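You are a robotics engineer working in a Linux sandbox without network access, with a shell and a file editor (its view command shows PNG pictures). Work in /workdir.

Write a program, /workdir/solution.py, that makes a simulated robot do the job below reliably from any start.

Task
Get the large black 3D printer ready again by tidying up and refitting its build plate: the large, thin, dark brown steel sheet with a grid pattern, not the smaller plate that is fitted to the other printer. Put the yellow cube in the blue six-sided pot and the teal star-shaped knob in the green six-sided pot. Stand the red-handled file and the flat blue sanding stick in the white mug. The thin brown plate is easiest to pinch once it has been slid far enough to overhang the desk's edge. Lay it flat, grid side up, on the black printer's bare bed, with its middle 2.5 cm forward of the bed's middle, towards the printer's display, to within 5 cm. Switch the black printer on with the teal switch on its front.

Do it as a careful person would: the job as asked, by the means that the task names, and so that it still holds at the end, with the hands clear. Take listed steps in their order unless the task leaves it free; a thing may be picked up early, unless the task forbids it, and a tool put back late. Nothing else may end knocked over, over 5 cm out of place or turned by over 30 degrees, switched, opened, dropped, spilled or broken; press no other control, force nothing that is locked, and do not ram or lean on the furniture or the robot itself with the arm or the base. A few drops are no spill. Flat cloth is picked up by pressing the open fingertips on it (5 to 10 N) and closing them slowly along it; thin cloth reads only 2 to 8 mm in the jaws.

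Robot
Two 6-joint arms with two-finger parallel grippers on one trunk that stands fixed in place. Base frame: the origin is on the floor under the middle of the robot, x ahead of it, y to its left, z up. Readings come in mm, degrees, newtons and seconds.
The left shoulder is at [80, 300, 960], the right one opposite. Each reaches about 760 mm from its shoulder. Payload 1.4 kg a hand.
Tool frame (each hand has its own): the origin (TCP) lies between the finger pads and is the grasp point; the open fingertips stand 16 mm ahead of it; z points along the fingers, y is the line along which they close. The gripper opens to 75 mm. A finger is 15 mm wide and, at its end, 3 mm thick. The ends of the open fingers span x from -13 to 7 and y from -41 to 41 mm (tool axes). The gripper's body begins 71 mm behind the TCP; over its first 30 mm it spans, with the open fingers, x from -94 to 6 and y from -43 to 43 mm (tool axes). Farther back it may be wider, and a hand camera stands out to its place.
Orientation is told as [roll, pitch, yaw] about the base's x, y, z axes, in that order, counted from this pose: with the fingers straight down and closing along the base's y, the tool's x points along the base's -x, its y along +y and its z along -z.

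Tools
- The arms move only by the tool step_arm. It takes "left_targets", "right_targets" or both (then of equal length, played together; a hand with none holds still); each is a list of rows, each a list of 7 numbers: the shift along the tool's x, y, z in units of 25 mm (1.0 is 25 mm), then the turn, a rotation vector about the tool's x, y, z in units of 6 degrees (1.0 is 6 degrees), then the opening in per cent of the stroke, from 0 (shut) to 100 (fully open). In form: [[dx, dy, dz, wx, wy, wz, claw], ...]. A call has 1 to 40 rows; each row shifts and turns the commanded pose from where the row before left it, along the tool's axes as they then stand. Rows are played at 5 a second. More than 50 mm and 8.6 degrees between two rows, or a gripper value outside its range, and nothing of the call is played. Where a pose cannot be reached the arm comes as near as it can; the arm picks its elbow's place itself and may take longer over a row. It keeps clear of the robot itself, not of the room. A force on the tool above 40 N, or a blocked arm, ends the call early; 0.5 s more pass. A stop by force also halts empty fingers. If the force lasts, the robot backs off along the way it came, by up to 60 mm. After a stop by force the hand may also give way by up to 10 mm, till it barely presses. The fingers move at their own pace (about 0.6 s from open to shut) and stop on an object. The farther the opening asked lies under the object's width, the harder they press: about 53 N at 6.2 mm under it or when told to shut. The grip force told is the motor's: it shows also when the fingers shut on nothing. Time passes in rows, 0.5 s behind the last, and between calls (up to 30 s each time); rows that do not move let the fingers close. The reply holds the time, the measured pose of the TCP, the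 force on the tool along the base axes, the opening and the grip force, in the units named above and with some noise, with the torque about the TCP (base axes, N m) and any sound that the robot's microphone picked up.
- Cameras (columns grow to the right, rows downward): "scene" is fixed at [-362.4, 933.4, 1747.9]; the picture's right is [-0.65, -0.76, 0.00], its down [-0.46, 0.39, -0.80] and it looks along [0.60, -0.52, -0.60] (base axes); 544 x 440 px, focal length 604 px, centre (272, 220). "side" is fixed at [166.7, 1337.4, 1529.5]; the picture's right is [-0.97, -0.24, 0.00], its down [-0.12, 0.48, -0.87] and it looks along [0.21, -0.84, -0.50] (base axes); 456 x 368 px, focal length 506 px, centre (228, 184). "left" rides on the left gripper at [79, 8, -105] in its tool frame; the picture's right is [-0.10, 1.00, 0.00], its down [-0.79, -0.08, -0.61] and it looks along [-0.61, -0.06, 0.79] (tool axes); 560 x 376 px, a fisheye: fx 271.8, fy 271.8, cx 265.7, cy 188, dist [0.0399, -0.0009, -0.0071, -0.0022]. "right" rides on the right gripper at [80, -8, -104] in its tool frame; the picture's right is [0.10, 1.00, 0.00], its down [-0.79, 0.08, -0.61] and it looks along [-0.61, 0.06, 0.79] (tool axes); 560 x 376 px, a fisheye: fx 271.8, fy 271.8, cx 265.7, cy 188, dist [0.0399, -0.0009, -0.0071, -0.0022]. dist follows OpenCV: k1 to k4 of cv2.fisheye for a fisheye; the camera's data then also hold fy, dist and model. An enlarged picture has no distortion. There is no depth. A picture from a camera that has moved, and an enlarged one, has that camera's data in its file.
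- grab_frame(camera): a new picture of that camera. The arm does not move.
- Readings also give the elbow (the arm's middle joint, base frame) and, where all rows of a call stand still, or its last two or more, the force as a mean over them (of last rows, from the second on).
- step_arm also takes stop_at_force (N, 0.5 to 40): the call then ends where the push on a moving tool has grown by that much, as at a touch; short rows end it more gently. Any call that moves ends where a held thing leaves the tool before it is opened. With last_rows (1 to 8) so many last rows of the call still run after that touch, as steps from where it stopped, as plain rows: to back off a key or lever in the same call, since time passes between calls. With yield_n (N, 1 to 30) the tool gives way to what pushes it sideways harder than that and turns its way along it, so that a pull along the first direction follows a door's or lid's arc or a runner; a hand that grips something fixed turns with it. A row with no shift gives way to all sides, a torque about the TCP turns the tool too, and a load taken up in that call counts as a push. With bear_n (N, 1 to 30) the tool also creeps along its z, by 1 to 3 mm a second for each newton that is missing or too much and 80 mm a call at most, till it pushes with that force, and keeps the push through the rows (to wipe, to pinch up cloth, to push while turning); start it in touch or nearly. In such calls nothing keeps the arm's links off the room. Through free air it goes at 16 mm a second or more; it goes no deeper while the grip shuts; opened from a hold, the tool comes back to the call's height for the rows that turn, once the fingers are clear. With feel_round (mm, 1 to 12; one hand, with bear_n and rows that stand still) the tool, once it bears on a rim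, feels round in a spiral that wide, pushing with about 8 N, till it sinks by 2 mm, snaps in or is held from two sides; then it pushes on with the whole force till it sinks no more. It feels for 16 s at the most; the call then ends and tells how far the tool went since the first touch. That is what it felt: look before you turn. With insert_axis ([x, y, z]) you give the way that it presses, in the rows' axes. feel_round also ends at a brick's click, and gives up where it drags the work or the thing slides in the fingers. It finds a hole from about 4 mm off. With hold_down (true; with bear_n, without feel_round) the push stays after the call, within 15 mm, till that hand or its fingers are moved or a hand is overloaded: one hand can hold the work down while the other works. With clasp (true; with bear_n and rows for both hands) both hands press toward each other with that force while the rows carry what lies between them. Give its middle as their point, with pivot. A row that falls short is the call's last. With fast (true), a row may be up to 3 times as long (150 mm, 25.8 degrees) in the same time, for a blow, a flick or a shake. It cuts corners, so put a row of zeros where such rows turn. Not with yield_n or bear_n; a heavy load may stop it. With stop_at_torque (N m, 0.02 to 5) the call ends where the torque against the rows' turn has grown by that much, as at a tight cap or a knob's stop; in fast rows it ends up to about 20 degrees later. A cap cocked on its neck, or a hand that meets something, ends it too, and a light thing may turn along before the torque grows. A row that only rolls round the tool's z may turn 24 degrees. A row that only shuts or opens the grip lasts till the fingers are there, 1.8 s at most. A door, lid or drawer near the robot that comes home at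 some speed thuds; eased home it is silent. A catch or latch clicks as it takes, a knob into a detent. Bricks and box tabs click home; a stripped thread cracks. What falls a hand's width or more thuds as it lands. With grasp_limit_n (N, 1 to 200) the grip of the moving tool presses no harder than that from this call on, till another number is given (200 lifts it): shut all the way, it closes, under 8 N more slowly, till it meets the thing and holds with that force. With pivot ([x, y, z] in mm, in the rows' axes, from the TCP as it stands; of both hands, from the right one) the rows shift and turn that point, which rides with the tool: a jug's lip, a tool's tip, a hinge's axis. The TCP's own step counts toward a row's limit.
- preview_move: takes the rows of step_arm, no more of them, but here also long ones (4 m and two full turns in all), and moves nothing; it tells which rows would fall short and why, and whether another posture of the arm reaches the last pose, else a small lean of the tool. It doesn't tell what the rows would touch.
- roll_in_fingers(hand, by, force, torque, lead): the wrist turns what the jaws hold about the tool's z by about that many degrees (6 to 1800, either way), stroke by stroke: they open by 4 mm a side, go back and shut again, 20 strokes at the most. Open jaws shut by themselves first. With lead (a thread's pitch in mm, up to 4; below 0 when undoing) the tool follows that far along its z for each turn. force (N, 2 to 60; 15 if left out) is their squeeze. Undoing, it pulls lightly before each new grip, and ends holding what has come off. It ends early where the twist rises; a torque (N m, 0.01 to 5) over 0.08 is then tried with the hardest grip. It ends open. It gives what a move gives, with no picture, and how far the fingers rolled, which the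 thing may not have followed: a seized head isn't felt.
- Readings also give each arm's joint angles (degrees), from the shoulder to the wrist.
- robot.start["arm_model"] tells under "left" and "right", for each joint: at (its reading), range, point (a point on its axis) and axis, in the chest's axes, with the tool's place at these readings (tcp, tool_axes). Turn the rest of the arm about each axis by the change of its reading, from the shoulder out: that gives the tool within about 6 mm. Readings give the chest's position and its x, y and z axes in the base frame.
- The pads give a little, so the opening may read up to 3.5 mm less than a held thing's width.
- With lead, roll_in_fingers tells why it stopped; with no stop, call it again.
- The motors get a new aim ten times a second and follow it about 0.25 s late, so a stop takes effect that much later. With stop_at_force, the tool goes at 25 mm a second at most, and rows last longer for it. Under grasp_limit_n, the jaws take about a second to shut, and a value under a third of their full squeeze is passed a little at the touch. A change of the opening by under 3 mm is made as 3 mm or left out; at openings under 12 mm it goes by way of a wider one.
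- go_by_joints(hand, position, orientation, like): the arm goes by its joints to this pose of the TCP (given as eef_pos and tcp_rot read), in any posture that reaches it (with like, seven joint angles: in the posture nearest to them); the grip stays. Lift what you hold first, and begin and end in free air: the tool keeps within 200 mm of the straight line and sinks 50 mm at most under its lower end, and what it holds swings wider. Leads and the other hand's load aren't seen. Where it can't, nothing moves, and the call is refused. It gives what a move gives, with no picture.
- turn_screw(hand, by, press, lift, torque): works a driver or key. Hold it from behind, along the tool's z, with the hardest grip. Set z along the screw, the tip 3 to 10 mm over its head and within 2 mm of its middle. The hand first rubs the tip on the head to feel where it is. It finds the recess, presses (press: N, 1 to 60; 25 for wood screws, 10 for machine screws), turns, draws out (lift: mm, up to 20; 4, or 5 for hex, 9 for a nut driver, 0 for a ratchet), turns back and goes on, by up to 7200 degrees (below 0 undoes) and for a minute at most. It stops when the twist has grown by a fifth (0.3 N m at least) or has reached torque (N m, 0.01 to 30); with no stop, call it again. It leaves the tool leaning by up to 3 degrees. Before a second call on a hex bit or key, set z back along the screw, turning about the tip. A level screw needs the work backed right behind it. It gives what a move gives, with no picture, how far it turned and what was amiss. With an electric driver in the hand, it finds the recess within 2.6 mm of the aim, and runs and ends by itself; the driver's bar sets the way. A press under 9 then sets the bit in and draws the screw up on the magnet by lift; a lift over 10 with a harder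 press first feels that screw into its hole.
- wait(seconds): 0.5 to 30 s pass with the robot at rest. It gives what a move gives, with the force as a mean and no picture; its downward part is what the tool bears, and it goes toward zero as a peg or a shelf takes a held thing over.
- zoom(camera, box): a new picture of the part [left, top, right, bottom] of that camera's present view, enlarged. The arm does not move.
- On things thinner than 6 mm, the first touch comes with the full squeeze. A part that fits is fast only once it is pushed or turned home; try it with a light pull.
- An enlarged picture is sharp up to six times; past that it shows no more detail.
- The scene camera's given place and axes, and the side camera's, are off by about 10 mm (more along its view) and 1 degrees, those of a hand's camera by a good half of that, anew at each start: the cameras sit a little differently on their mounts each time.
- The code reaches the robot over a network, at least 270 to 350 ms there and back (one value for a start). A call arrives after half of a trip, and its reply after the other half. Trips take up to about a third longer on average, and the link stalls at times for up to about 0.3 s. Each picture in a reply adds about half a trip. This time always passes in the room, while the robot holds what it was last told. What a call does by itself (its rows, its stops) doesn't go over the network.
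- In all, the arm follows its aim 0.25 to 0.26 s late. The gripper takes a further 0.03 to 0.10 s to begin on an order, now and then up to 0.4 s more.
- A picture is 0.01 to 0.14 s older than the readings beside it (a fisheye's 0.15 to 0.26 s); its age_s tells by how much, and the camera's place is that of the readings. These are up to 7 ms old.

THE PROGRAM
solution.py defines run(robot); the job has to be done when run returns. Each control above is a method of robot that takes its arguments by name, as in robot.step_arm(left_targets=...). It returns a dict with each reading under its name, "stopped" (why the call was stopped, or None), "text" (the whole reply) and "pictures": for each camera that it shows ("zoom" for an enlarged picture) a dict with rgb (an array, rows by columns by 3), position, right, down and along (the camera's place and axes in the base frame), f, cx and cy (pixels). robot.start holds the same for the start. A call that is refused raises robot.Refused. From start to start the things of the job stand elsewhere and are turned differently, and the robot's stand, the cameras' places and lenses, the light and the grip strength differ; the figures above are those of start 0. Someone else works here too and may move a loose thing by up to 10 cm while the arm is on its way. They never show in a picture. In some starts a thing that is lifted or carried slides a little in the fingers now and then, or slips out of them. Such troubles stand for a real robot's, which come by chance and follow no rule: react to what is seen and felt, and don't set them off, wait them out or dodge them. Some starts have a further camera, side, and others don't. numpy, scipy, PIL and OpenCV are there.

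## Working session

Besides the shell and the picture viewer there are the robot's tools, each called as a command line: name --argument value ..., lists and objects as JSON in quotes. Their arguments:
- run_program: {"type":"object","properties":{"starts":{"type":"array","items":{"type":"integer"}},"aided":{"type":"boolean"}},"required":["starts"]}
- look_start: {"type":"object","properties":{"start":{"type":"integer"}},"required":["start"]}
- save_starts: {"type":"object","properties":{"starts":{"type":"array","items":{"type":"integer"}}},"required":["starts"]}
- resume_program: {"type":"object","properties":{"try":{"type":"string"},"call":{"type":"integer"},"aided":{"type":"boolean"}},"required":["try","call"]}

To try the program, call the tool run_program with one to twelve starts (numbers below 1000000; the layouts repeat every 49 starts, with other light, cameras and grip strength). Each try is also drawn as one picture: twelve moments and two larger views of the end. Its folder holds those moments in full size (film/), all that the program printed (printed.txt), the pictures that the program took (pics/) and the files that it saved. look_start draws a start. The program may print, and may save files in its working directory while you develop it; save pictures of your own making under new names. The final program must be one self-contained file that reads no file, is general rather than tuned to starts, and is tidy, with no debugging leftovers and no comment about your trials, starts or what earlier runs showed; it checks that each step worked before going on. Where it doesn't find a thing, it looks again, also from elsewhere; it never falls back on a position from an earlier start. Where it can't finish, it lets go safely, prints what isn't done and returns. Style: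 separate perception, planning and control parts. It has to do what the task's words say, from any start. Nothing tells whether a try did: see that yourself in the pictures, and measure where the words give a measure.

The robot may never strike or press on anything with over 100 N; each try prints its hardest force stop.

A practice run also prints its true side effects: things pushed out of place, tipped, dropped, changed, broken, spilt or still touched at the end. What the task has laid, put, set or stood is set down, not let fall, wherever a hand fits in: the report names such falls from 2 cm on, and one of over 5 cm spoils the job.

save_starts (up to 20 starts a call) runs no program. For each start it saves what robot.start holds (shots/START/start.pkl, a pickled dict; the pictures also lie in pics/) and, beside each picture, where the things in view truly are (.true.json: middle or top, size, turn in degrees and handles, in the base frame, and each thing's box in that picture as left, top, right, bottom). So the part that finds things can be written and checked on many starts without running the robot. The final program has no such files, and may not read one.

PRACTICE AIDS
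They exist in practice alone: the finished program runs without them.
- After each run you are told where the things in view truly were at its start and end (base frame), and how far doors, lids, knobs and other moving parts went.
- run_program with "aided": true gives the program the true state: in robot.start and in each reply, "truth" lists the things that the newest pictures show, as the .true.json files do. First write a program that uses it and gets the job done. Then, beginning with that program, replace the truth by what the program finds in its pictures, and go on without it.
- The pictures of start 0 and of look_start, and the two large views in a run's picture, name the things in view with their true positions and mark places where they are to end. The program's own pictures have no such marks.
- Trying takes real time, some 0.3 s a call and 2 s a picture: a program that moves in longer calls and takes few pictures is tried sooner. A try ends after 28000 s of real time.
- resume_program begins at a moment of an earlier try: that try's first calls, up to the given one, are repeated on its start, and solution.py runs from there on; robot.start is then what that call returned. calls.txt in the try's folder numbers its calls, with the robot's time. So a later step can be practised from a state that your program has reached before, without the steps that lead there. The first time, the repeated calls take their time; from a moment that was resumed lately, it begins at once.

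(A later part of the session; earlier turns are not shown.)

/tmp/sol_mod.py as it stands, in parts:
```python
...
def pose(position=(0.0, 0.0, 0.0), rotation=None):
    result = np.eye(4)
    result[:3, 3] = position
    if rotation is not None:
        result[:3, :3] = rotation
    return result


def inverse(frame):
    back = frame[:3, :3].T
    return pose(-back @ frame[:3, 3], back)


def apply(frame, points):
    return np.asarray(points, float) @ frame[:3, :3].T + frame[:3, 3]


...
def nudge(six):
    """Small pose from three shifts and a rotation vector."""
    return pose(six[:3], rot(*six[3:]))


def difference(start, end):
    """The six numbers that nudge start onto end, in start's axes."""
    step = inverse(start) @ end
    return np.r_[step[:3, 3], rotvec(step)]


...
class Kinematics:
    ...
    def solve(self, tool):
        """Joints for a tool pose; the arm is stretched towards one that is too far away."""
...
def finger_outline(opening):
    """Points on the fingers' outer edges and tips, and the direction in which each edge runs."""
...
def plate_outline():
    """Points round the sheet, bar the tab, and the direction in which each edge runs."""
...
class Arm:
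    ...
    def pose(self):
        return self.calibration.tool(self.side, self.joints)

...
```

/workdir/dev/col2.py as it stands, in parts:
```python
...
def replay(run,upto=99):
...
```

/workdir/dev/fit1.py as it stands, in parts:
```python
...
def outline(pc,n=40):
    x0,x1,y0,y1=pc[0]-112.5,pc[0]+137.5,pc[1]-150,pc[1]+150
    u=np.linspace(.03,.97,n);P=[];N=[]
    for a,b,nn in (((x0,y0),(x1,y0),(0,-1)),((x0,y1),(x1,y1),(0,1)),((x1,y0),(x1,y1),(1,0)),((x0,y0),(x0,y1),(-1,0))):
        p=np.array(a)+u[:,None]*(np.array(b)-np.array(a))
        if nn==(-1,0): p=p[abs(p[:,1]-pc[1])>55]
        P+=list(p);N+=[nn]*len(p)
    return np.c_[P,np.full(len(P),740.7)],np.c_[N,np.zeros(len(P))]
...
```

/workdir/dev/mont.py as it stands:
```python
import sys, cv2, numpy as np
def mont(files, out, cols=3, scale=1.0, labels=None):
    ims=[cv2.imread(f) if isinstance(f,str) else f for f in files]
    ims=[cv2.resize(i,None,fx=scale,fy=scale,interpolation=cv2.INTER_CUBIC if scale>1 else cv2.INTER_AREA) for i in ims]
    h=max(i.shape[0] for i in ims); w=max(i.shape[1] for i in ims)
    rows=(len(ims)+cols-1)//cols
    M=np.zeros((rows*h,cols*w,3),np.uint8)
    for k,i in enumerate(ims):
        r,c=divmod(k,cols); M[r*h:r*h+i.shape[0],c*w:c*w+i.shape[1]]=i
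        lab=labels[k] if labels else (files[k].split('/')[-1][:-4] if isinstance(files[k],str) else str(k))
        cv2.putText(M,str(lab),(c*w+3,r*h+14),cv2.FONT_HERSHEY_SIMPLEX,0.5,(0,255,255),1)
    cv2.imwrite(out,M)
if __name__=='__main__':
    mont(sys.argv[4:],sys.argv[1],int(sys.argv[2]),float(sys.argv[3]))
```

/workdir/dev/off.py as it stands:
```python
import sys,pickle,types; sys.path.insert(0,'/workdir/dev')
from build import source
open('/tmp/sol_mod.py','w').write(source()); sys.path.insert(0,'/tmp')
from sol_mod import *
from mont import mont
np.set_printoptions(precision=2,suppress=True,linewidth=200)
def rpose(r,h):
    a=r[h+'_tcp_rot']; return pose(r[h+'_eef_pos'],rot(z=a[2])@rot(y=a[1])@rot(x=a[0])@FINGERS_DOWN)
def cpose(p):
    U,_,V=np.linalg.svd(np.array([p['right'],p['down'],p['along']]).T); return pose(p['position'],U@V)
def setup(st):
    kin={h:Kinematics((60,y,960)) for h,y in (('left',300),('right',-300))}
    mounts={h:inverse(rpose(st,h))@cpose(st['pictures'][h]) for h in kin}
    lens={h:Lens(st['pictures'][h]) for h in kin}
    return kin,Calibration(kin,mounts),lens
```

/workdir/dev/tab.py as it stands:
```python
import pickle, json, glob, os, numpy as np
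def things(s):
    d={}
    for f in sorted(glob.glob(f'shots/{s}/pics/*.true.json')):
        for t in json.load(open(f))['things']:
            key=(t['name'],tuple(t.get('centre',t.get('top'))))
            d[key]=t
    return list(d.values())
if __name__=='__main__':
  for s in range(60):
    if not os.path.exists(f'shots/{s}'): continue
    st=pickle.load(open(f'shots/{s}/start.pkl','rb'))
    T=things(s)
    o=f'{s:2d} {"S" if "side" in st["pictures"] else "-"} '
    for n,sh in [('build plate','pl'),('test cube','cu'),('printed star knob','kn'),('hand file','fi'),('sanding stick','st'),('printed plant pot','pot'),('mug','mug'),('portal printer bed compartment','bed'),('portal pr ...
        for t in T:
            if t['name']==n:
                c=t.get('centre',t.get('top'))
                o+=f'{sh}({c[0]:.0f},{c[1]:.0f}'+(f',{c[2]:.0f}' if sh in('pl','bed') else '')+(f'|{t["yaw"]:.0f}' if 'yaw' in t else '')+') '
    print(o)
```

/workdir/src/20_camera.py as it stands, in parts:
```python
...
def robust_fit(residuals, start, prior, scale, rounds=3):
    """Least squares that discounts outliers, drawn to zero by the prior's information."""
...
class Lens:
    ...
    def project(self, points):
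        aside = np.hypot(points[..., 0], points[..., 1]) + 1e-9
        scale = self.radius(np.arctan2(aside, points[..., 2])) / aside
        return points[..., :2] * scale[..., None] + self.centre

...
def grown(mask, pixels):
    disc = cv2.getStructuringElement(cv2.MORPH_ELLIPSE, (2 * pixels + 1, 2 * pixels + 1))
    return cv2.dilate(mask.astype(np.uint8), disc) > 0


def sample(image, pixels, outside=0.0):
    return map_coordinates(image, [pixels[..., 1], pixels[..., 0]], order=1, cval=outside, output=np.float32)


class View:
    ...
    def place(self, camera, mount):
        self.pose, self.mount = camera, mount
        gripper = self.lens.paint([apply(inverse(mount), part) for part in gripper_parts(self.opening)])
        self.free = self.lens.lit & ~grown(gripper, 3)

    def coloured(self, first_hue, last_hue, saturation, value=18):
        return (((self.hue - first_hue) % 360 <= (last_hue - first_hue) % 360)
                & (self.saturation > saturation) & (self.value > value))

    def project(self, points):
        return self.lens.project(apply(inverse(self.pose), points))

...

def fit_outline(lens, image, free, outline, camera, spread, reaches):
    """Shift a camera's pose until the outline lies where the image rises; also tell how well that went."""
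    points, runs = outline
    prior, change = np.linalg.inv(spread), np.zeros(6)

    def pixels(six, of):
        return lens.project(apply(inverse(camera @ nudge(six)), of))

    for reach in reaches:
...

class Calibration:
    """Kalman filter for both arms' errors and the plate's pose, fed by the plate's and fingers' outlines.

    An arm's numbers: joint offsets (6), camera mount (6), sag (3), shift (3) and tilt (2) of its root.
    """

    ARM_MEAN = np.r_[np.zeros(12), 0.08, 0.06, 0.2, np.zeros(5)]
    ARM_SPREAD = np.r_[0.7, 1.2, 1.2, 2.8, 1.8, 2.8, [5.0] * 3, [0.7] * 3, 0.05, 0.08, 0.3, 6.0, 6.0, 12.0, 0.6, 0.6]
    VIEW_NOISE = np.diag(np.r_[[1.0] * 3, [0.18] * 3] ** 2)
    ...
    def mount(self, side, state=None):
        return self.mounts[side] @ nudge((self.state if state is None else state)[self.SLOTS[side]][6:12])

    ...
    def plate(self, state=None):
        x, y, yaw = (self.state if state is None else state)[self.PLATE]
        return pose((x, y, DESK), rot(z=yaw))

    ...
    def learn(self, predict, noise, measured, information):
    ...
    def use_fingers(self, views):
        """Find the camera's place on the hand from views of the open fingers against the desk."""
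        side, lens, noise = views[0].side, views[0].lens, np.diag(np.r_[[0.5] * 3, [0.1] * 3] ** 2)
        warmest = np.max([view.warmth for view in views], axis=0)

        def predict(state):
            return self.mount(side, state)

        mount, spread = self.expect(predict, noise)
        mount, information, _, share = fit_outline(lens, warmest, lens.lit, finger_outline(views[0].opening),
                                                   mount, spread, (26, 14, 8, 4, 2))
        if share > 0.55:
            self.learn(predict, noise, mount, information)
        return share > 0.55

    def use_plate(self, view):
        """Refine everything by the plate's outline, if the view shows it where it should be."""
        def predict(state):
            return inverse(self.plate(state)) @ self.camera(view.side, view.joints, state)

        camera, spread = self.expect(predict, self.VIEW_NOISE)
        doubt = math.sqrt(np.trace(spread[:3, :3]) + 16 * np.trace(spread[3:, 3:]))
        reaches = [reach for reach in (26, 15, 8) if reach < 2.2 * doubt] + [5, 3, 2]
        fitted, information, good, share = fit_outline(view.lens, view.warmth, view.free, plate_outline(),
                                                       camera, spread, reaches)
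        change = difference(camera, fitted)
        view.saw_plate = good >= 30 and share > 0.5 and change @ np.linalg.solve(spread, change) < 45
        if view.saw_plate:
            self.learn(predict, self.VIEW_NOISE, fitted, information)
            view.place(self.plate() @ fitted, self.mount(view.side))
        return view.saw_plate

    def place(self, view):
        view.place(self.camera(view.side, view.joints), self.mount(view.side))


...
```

View /workdir/v/a.png

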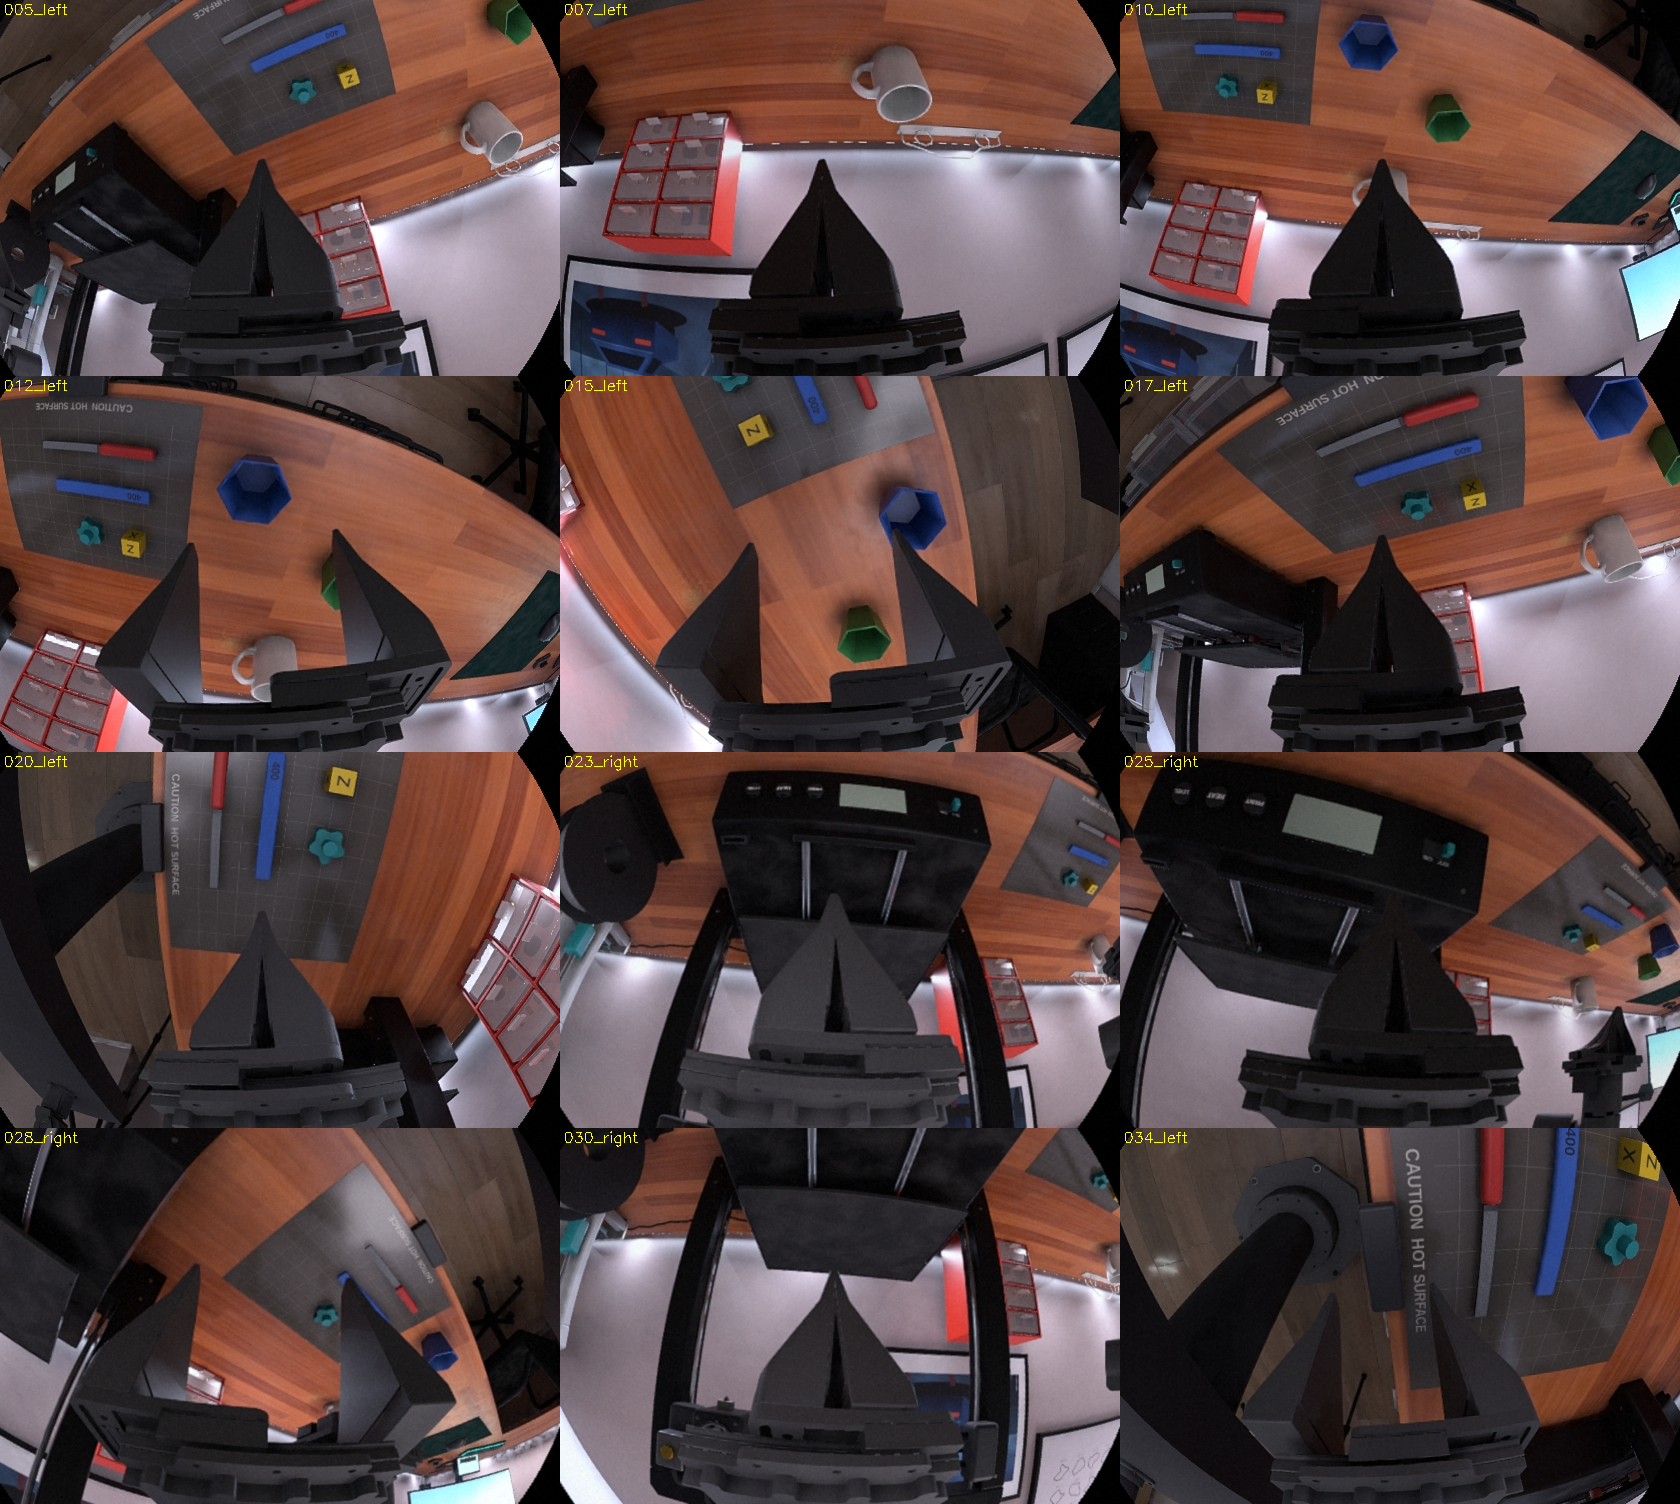

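```bash
cd /workdir && cat > /tmp/z.py <<'E'
import cv2,sys
sys.path.insert(0,'dev')
from mont import mont
p='runs/008_start0/pics/'
a=cv2.imread(p+'034_left.png')[0:200,330:560]
b=cv2.imread(p+'025_right.png')[20:140,150:380]
c=cv2.imread(p+'020_left.png')[0:150,190:420]
d=cv2.imread(p+'007_left.png')[20:170,250:480]
import numpy as np
g=lambda i:(255*(i/255.)**0.6).astype(np.uint8)
mont([g(a),g(b),g(c),d],'v/a.png',2,3.2)
E
python3 /tmp/z.py; python3 - <<'E'
import sys;sys.path.insert(0,'/workdir/dev')
import os;os.chdir('/workdir')
from tab import things
for t in things(0):
    print({k:v for k,v in t.items() if k not in('box',)})
E
```

```text
{'name': 'test cube', 'centre': [505.0, 253.0, 754.0], 'size': [25.0, 25.0, 25.0], 'yaw': -90.0, 'tilt': 0, 'foot_top_z': [741.0, 766.0]}
{'name': 'printed plant pot', 'centre': [388.0, 392.0, 768.0], 'size': [72.0, 62.0, 56.0], 'yaw': -175.0, 'tilt': 0, 'foot_top_z': [740.0, 796.0]}
{'name': 'printed star knob', 'centre': [505.0, 183.0, 753.0], 'size': [40.0, 38.0, 24.0], 'yaw': -90.0, 'tilt': 0, 'foot_top_z': [741.0, 765.0]}
{'name': 'printed plant pot', 'centre': [485.0, 533.0, 768.0], 'size': [72.0, 62.0, 56.0], 'yaw': -100.0, 'tilt': 0, 'foot_top_z': [740.0, 796.0]}
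{'name': 'hand file', 'centre': [385.0, 198.0, 747.0], 'size': [160.0, 14.0, 12.0], 'yaw': -90.0, 'tilt': 0, 'foot_top_z': [741.0, 753.0]}
{'name': 'mug', 'centre': [690.0, 475.0, 787.0], 'size': [116.0, 78.0, 95.0], 'yaw': -96.0, 'tilt': 0, 'foot_top_z': [740.0, 835.0], 'handles': [[685.0, 422.0, 795.0]]}
{'name': 'sanding stick', 'centre': [440.0, 203.0, 745.0], 'size': [140.0, 18.0, 7.0], 'yaw': -90.0, 'tilt': 0, 'foot_top_z': [741.0, 748.0]}
{'name': 'build plate', 'centre': [438.0, 173.0, 746.0], 'size': [300.0, 275.0, 12.0], 'yaw': -90.0, 'tilt': 0, 'foot_top_z': [740.0, 752.0]}
{'name': 'portal printer bed compartment', 'top': [678.0, -290.0, 885.0], 'size': [310.0, 274.0], 'yaw': -90.0}
{'name': 'portal printer power switch', 'centre': [405.0, -158.0, 794.0], 'handles': [[403.0, -158.0, 795.0]], 'moves': 'slides', 'axis': [0.0, -1.0, 0.0], 'now': 0.0, 'shut_open': [0.0, 14.0]}
{'name': 'portal printer print button', 'centre': [411.0, -345.0, 796.0], 'handles': [[408.0, -345.0, 798.0]], 'moves': 'slides', 'axis': [0.9, 0.0, -0.43], 'now': -0.0, 'shut_open': [0.0, 3.0]}
{'name': 'portal printer heat button', 'centre': [411.0, -385.0, 796.0], 'handles': [[408.0, -385.0, 798.0]], 'moves': 'slides', 'axis': [0.9, 0.0, -0.43], 'now': -0.0, 'shut_open': [0.0, 3.0]}
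{'name': 'portal printer level button', 'centre': [411.0, -425.0, 796.0], 'handles': [[408.0, -425.0, 798.0]], 'moves': 'slides', 'axis': [0.9, 0.0, -0.43], 'now': -0.0, 'shut_open': [0.0, 3.0]}
{'name': 'portal printer bed', 'centre': [690.0, -290.0, 875.0], 'handles': [[565.0, -290.0, 881.0]], 'moves': 'slides', 'axis': [-1.0, 0.0, 0.0], 'now': -70.0, 'shut_open': [-70.0, 90.0]}
{'name': 'middle desk unit top drawer', 'centre': [528.0, 232.0, 627.0], 'handles': [[306.0, 232.0, 663.0]], 'moves': 'slides', 'axis': [-1.0, 0.0, 0.0], 'now': 0.0, 'shut_open': [0.0, 400.0]}
{'name': 'filament spool', 'centre': [475.0, -668.0, 858.0], 'size': [200.0, 200.0, 62.0], 'yaw': -172.0, 'tilt': 90, 'foot_top_z': [758.0, 958.0]}
```

View /workdir/v/a.png

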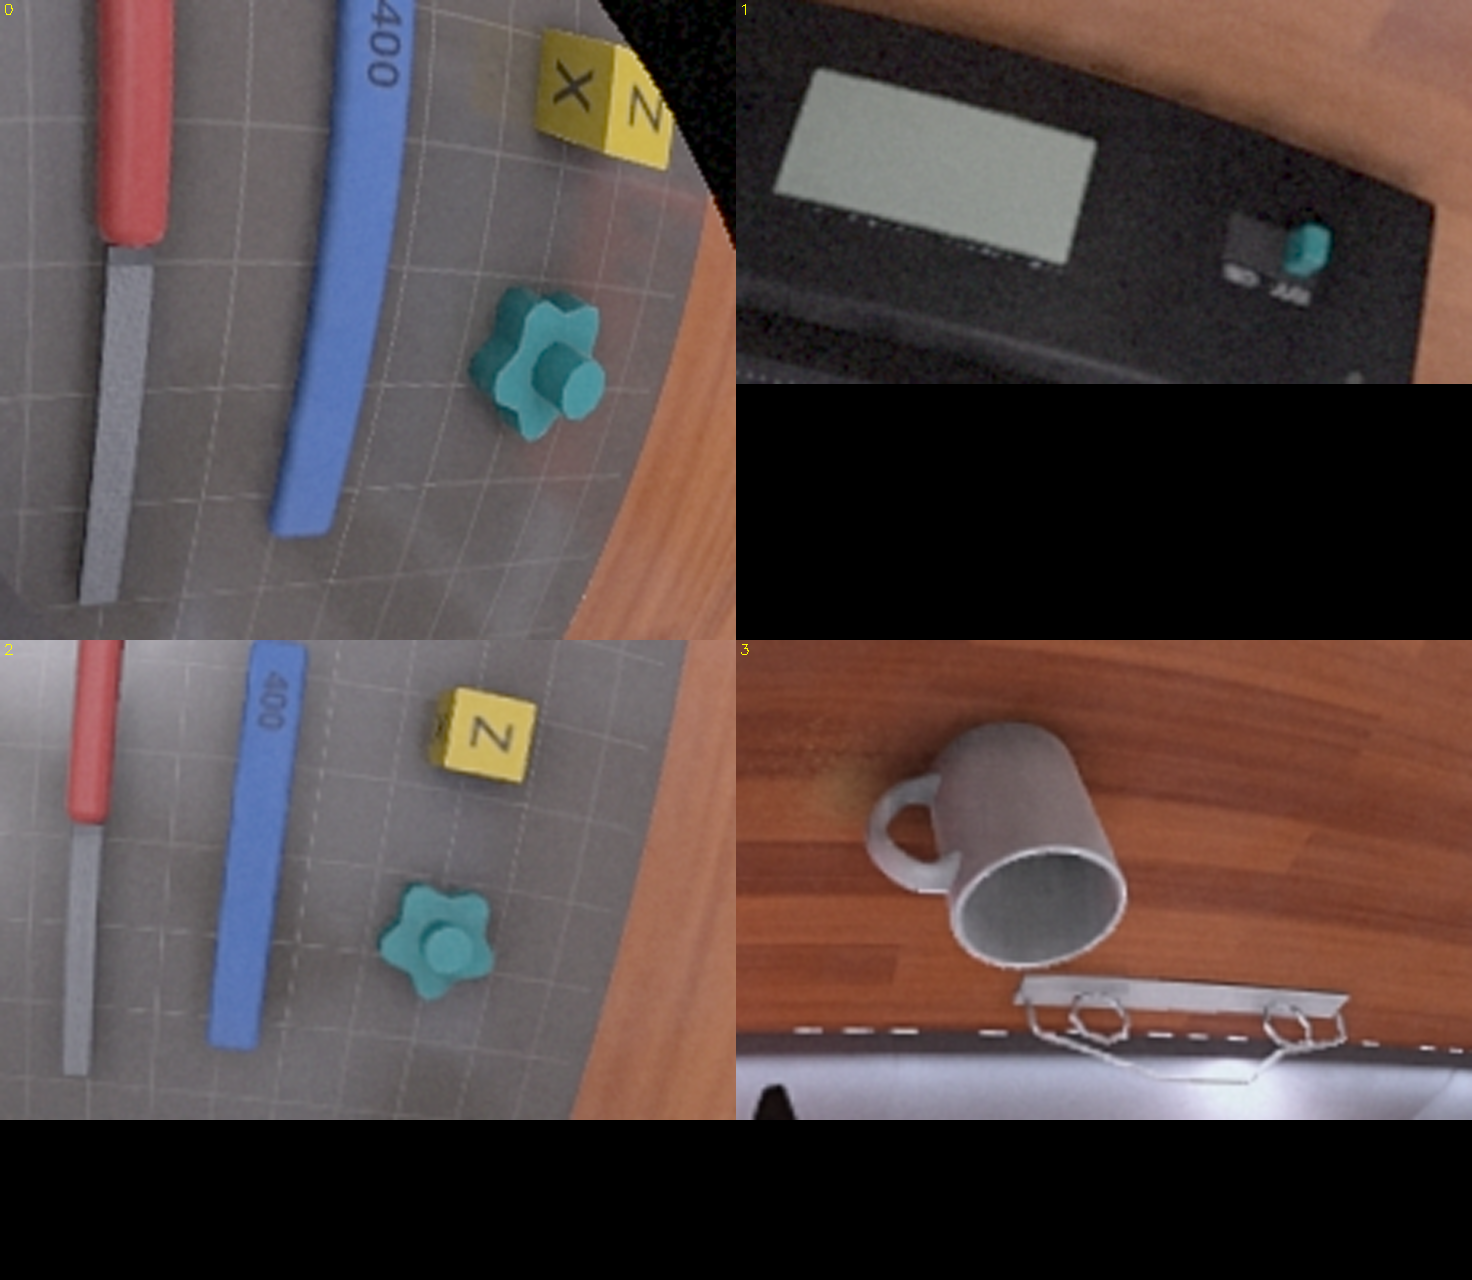

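```bash
cd /workdir && python3 - <<'E'
import re
s=open('src/20_camera.py').read()
a=s.index('def fit_outline'); b=s.index('class Calibration')
s=s[:a]+'''@dataclass
class Fit:
    """Result of fitting an outline: six numbers, their information, and which points showed and fitted."""

    change: np.ndarray
    information: np.ndarray
    shown: np.ndarray
    good: np.ndarray

    @property
    def share(self):
        return self.good.sum() / max(1, self.shown.sum())


def fit_outline(lens, image, free, outline, camera_at, spread, reaches, least_rise=18.0):
    """Lay an outline on the image's rises; camera_at turns the fit's numbers into the camera's pose."""
    points, runs = outline
    prior, change = np.linalg.inv(spread), np.zeros(6)

    def pixels(six, of):
        return lens.project(apply(inverse(camera_at(six)), of))

    for reach in reaches:
        places = pixels(change, points)
        along = pixels(change, points + 0.5 * runs) - places
        outward = np.c_[along[:, 1], -along[:, 0]] / (np.linalg.norm(along, axis=1)[:, None] + 1e-9)
        steps = np.arange(-reach - 1.5, reach + 1.6, 0.5)
        line = places[:, None] + steps[None, :, None] * outward[:, None]
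        values = np.where(sample(free, line) > 0.99, sample(image, line), np.nan)
        rise = np.nan_to_num(values[:, 4:] - values[:, :-4])
        top = np.argmax(rise[:, 1:-1], axis=1) + 1
        before, peak, after = (rise[np.arange(len(top)), top + k] for k in (-1, 0, 1))
        offsets = steps[top + 2] + 0.25 * np.clip((before - after) / (before - 2 * peak + after - 1e-6), -2, 2)
        edges = places + offsets[:, None] * outward
        found, shown = (peak > least_rise) & (before > 0) & (after > 0), sample(free, places) > 0.99
        if found.sum() < 12:
            return Fit(change, np.zeros((6, 6)), shown, np.zeros_like(found))

        def misses(six):
            return np.sum((pixels(six, points) - edges) * outward, axis=1)

        change, information = robust_fit(lambda six: misses(six)[found], change, prior, max(0.5, reach / 7))
    return Fit(change, information, shown, found & shown & (np.abs(misses(change)) < 0.9))


'''+s[b:]
s=s.replace('''        mount, information, _, share = fit_outline(lens, warmest, lens.lit, finger_outline(views[0].opening),
                                                   mount, spread, (26, 14, 8, 4, 2))
        if share > 0.55:
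            self.learn(predict, noise, mount, information)
        return share > 0.55
''','''        fit = fit_outline(lens, warmest, lens.lit, finger_outline(views[0].opening),
                          lambda six: mount @ nudge(six), spread, (26, 14, 8, 4, 2))
        if fit.share > 0.55:
            self.learn(predict, noise, mount @ nudge(fit.change), fit.information)
        return fit.share > 0.55
''')
s=s.replace('''        fitted, information, good, share = fit_outline(view.lens, view.warmth, view.free, plate_outline(),
                                                       camera, spread, reaches)
        change = difference(camera, fitted)
        view.saw_plate = good >= 30 and share > 0.5 and change @ np.linalg.solve(spread, change) < 45
        if view.saw_plate:
            self.learn(predict, self.VIEW_NOISE, fitted, information)
            view.place(self.plate() @ fitted, self.mount(view.side))
''','''        outline = plate_outline()
        fit = fit_outline(view.lens, view.warmth, view.free, outline, lambda six: camera @ nudge(six), spread, reaches)
        sides = np.sum(np.unique(outline[1][fit.good], axis=0, return_counts=True)[1] >= 8)
        view.saw_plate = (fit.good.sum() >= 30 and fit.share > 0.5 and sides >= (3 if doubt > 25 else 2)
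                          and fit.change @ np.linalg.solve(spread, fit.change) < 45)
        if view.saw_plate:
            fitted = camera @ nudge(fit.change)
            self.learn(predict, self.VIEW_NOISE, fitted, fit.information)
            view.place(self.plate() @ fitted, self.mount(view.side))
''')
open('src/20_camera.py','w').write(s)
E
cat > /tmp/lcd.py <<'E'
import sys; sys.path.insert(0,'/workdir/dev')
from col2 import *
n=np.array([-0.9,0,0.43]);n/=np.linalg.norm(n);u=np.array([n[2],0,-n[0]])
for run in sorted(glob.glob('runs/008_*')):
    cal,views,T0,pc=replay(run)
    sw=np.array([t for t in T0+[t for v in views for t in v.truth] if t['name']=='portal printer power switch'][0]['centre'])
    print(run,[int(v.saw_plate) for v in views])
    for v in views:
        if v.side!='right': continue
        m=v.coloured(60,175,0.04,60)&(v.saturation<0.35)&v.free
        k,lab,stt,cen=cv2.connectedComponentsWithStats(m.astype(np.uint8))
        if k<2: continue
        i=1+stt[1:,4].argmax()
        if stt[i,4]<500: continue
        core=lab==i
        val=np.median(v.value[core]); mm=(v.value>(val+20)/2)&grown(core,3)
        r=v.lens.rays[mm]@v.pose[:3,:3].T;o=v.pose[:3,3]
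        t=(n@(sw-6*n)-n@o)/(r@n);P=o+r*t[:,None]-sw
        tm=v.coloured(160,200,0.4,40)&v.free
        r=v.lens.rays[tm]@v.pose[:3,:3].T;t=(n@sw-n@o)/(r@n);Q=o+r*t[:,None]-sw;Q=Q[np.linalg.norm(Q,axis=1)<35]
        print('  y',np.percentile(P[:,1],(0.2,99.8)),'u',np.percentile(P@u,(0.2,99.8)),'hsv',np.median(v.hue[core]),np.median(v.saturation[core]).round(2),val.round(), 'sw y',np.percentile(Q[:,1],(0,100)),'u',np.percentile(Q@u,(0,100)),v.saw_plate)
E
python3 /tmp/lcd.py
```

```text
runs/008_start0 [1, 0, 1, 1, 1, 1, 1, 1, 1, 1, 1, 1, 1, 1, 0, 0, 0, 0, 0, 1]
  y [-153.7   -69.46] u [-13.04  26.76] hsv 111.31716 0.05 121.0 sw y [-6.56  8.63] u [-11.98  12.72] True
  y [-151.85  -68.22] u [-14.24  25.14] hsv 113.10341 0.05 98.0 sw y [-4.29  7.86] u [-8.5   8.66] True
runs/008_start3 [1, 0, 1, 1, 1, 1, 1, 1, 1, 1, 0, 1, 1, 1, 0, 0, 0, 0, 0, 1]
runs/008_start44 [1, 1, 1, 1, 1, 1, 1, 1, 1, 1, 1, 1, 1, 1, 0]
  y [-152.78  -99.69] u [-12.2  25.5] hsv 64.13053 0.1 101.0 sw y [-3.33  7.51] u [-8.8   7.84] True
runs/008_start5 [1, 1, 1, 1, 1, 1, 1, 1, 1, 1, 1, 1, 0, 1, 0, 0, 0, 0, 0, 0]
```

```bash
cd /workdir && cat > /tmp/lcd.py <<'E'
import sys; sys.path.insert(0,'/workdir/dev')
from col2 import *
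n=np.array([-0.9,0,0.43]);n/=np.linalg.norm(n);u=np.array([n[2],0,-n[0]])
ims=[]
for run in sorted(glob.glob('runs/008_*')):
    cal,views,T0,pc=replay(run)
    sw=np.array([t for t in T0+[t for v in views for t in v.truth] if t['name']=='portal printer power switch'][0]['centre'])
    for v in [v for v in views if v.side=='right'][:2]:
        Y,U=np.meshgrid(np.arange(-190,60,0.5),np.arange(60,-50,-0.5))
        P=sw-6*n+Y[...,None]*[0,1,0]+U[...,None]*u
        px=v.project(P).astype(np.float32)
        im=cv2.remap(v.raw,px[...,0],px[...,1],cv2.INTER_CUBIC)
        g=cv2.GaussianBlur(im.astype(np.float32),(0,0),1).mean(2)
        core=im[95:125,120:200].reshape(-1,3);val=core.mean()
        k,lab=cv2.connectedComponents((g>(val+20)/2).astype(np.uint8));m=lab==lab[110,160]
        print(run,v.saw_plate,'y',np.percentile(Y[m],(1,99)),'u',np.percentile(U[m],(1,99)),core.mean(0),im[150:170,260:300].reshape(-1,3).mean(0), v.pose[:3,3]-sw)
        im=(255*(im/255.)**0.6).astype(np.uint8)[...,::-1].copy();cv2.drawMarker(im,(380,120),(0,0,255),markerSize=8);ims.append(im)
mont(ims,'v/a.png',2,1.3)
E
python3 /tmp/lcd.py
```

```text
runs/008_start0 True y [-153.  -70.] u [-13.   26.5] [116.8  122.21 115.83] [12.35  8.7   9.63] [-122.35 -157.78  342.56]
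runs/008_start0 True y [-151.  -69.] u [-14.  25.] [94.52 99.15 93.97] [9.24 7.91 8.8 ] [-161.12 -100.01  193.96]
runs/008_start3 True y [-150.5  -67.5] u [-12.5  26.5] [126.94 125.75 116.2 ] [15.26 10.68 10.35] [-172.95   45.83  331.28]
runs/008_start3 True y [-150.   -67.5] u [-13.5  25.5] [112.96 111.25 103.1 ] [13.34  9.82  9.84] [-160.62   -6.57  184.03]
runs/008_start44 True y [-154.  -70.] u [-14.  26.] [120.12 119.06 105.85] [11.1   8.06  8.64] [-226.82 -150.5   342.97]
runs/008_start44 True y [-152.  -69.] u [-14.5  25. ] [105.44 105.14  94.49] [12.42  9.61  9.39] [-170.25  -88.37  193.82]
runs/008_start5 True y [-152.   -68.5] u [-14.  26.] [136.91 134.85 126.89] [13.05  9.17 10.28] [-186.7  -149.28  338.27]
runs/008_start5 True y [-149.5  -67.5] u [-14.5  24.5] [119.85 118.77 112.5 ] [14.41 11.27 12.64] [-177.25  -90.83  188.6 ]
```

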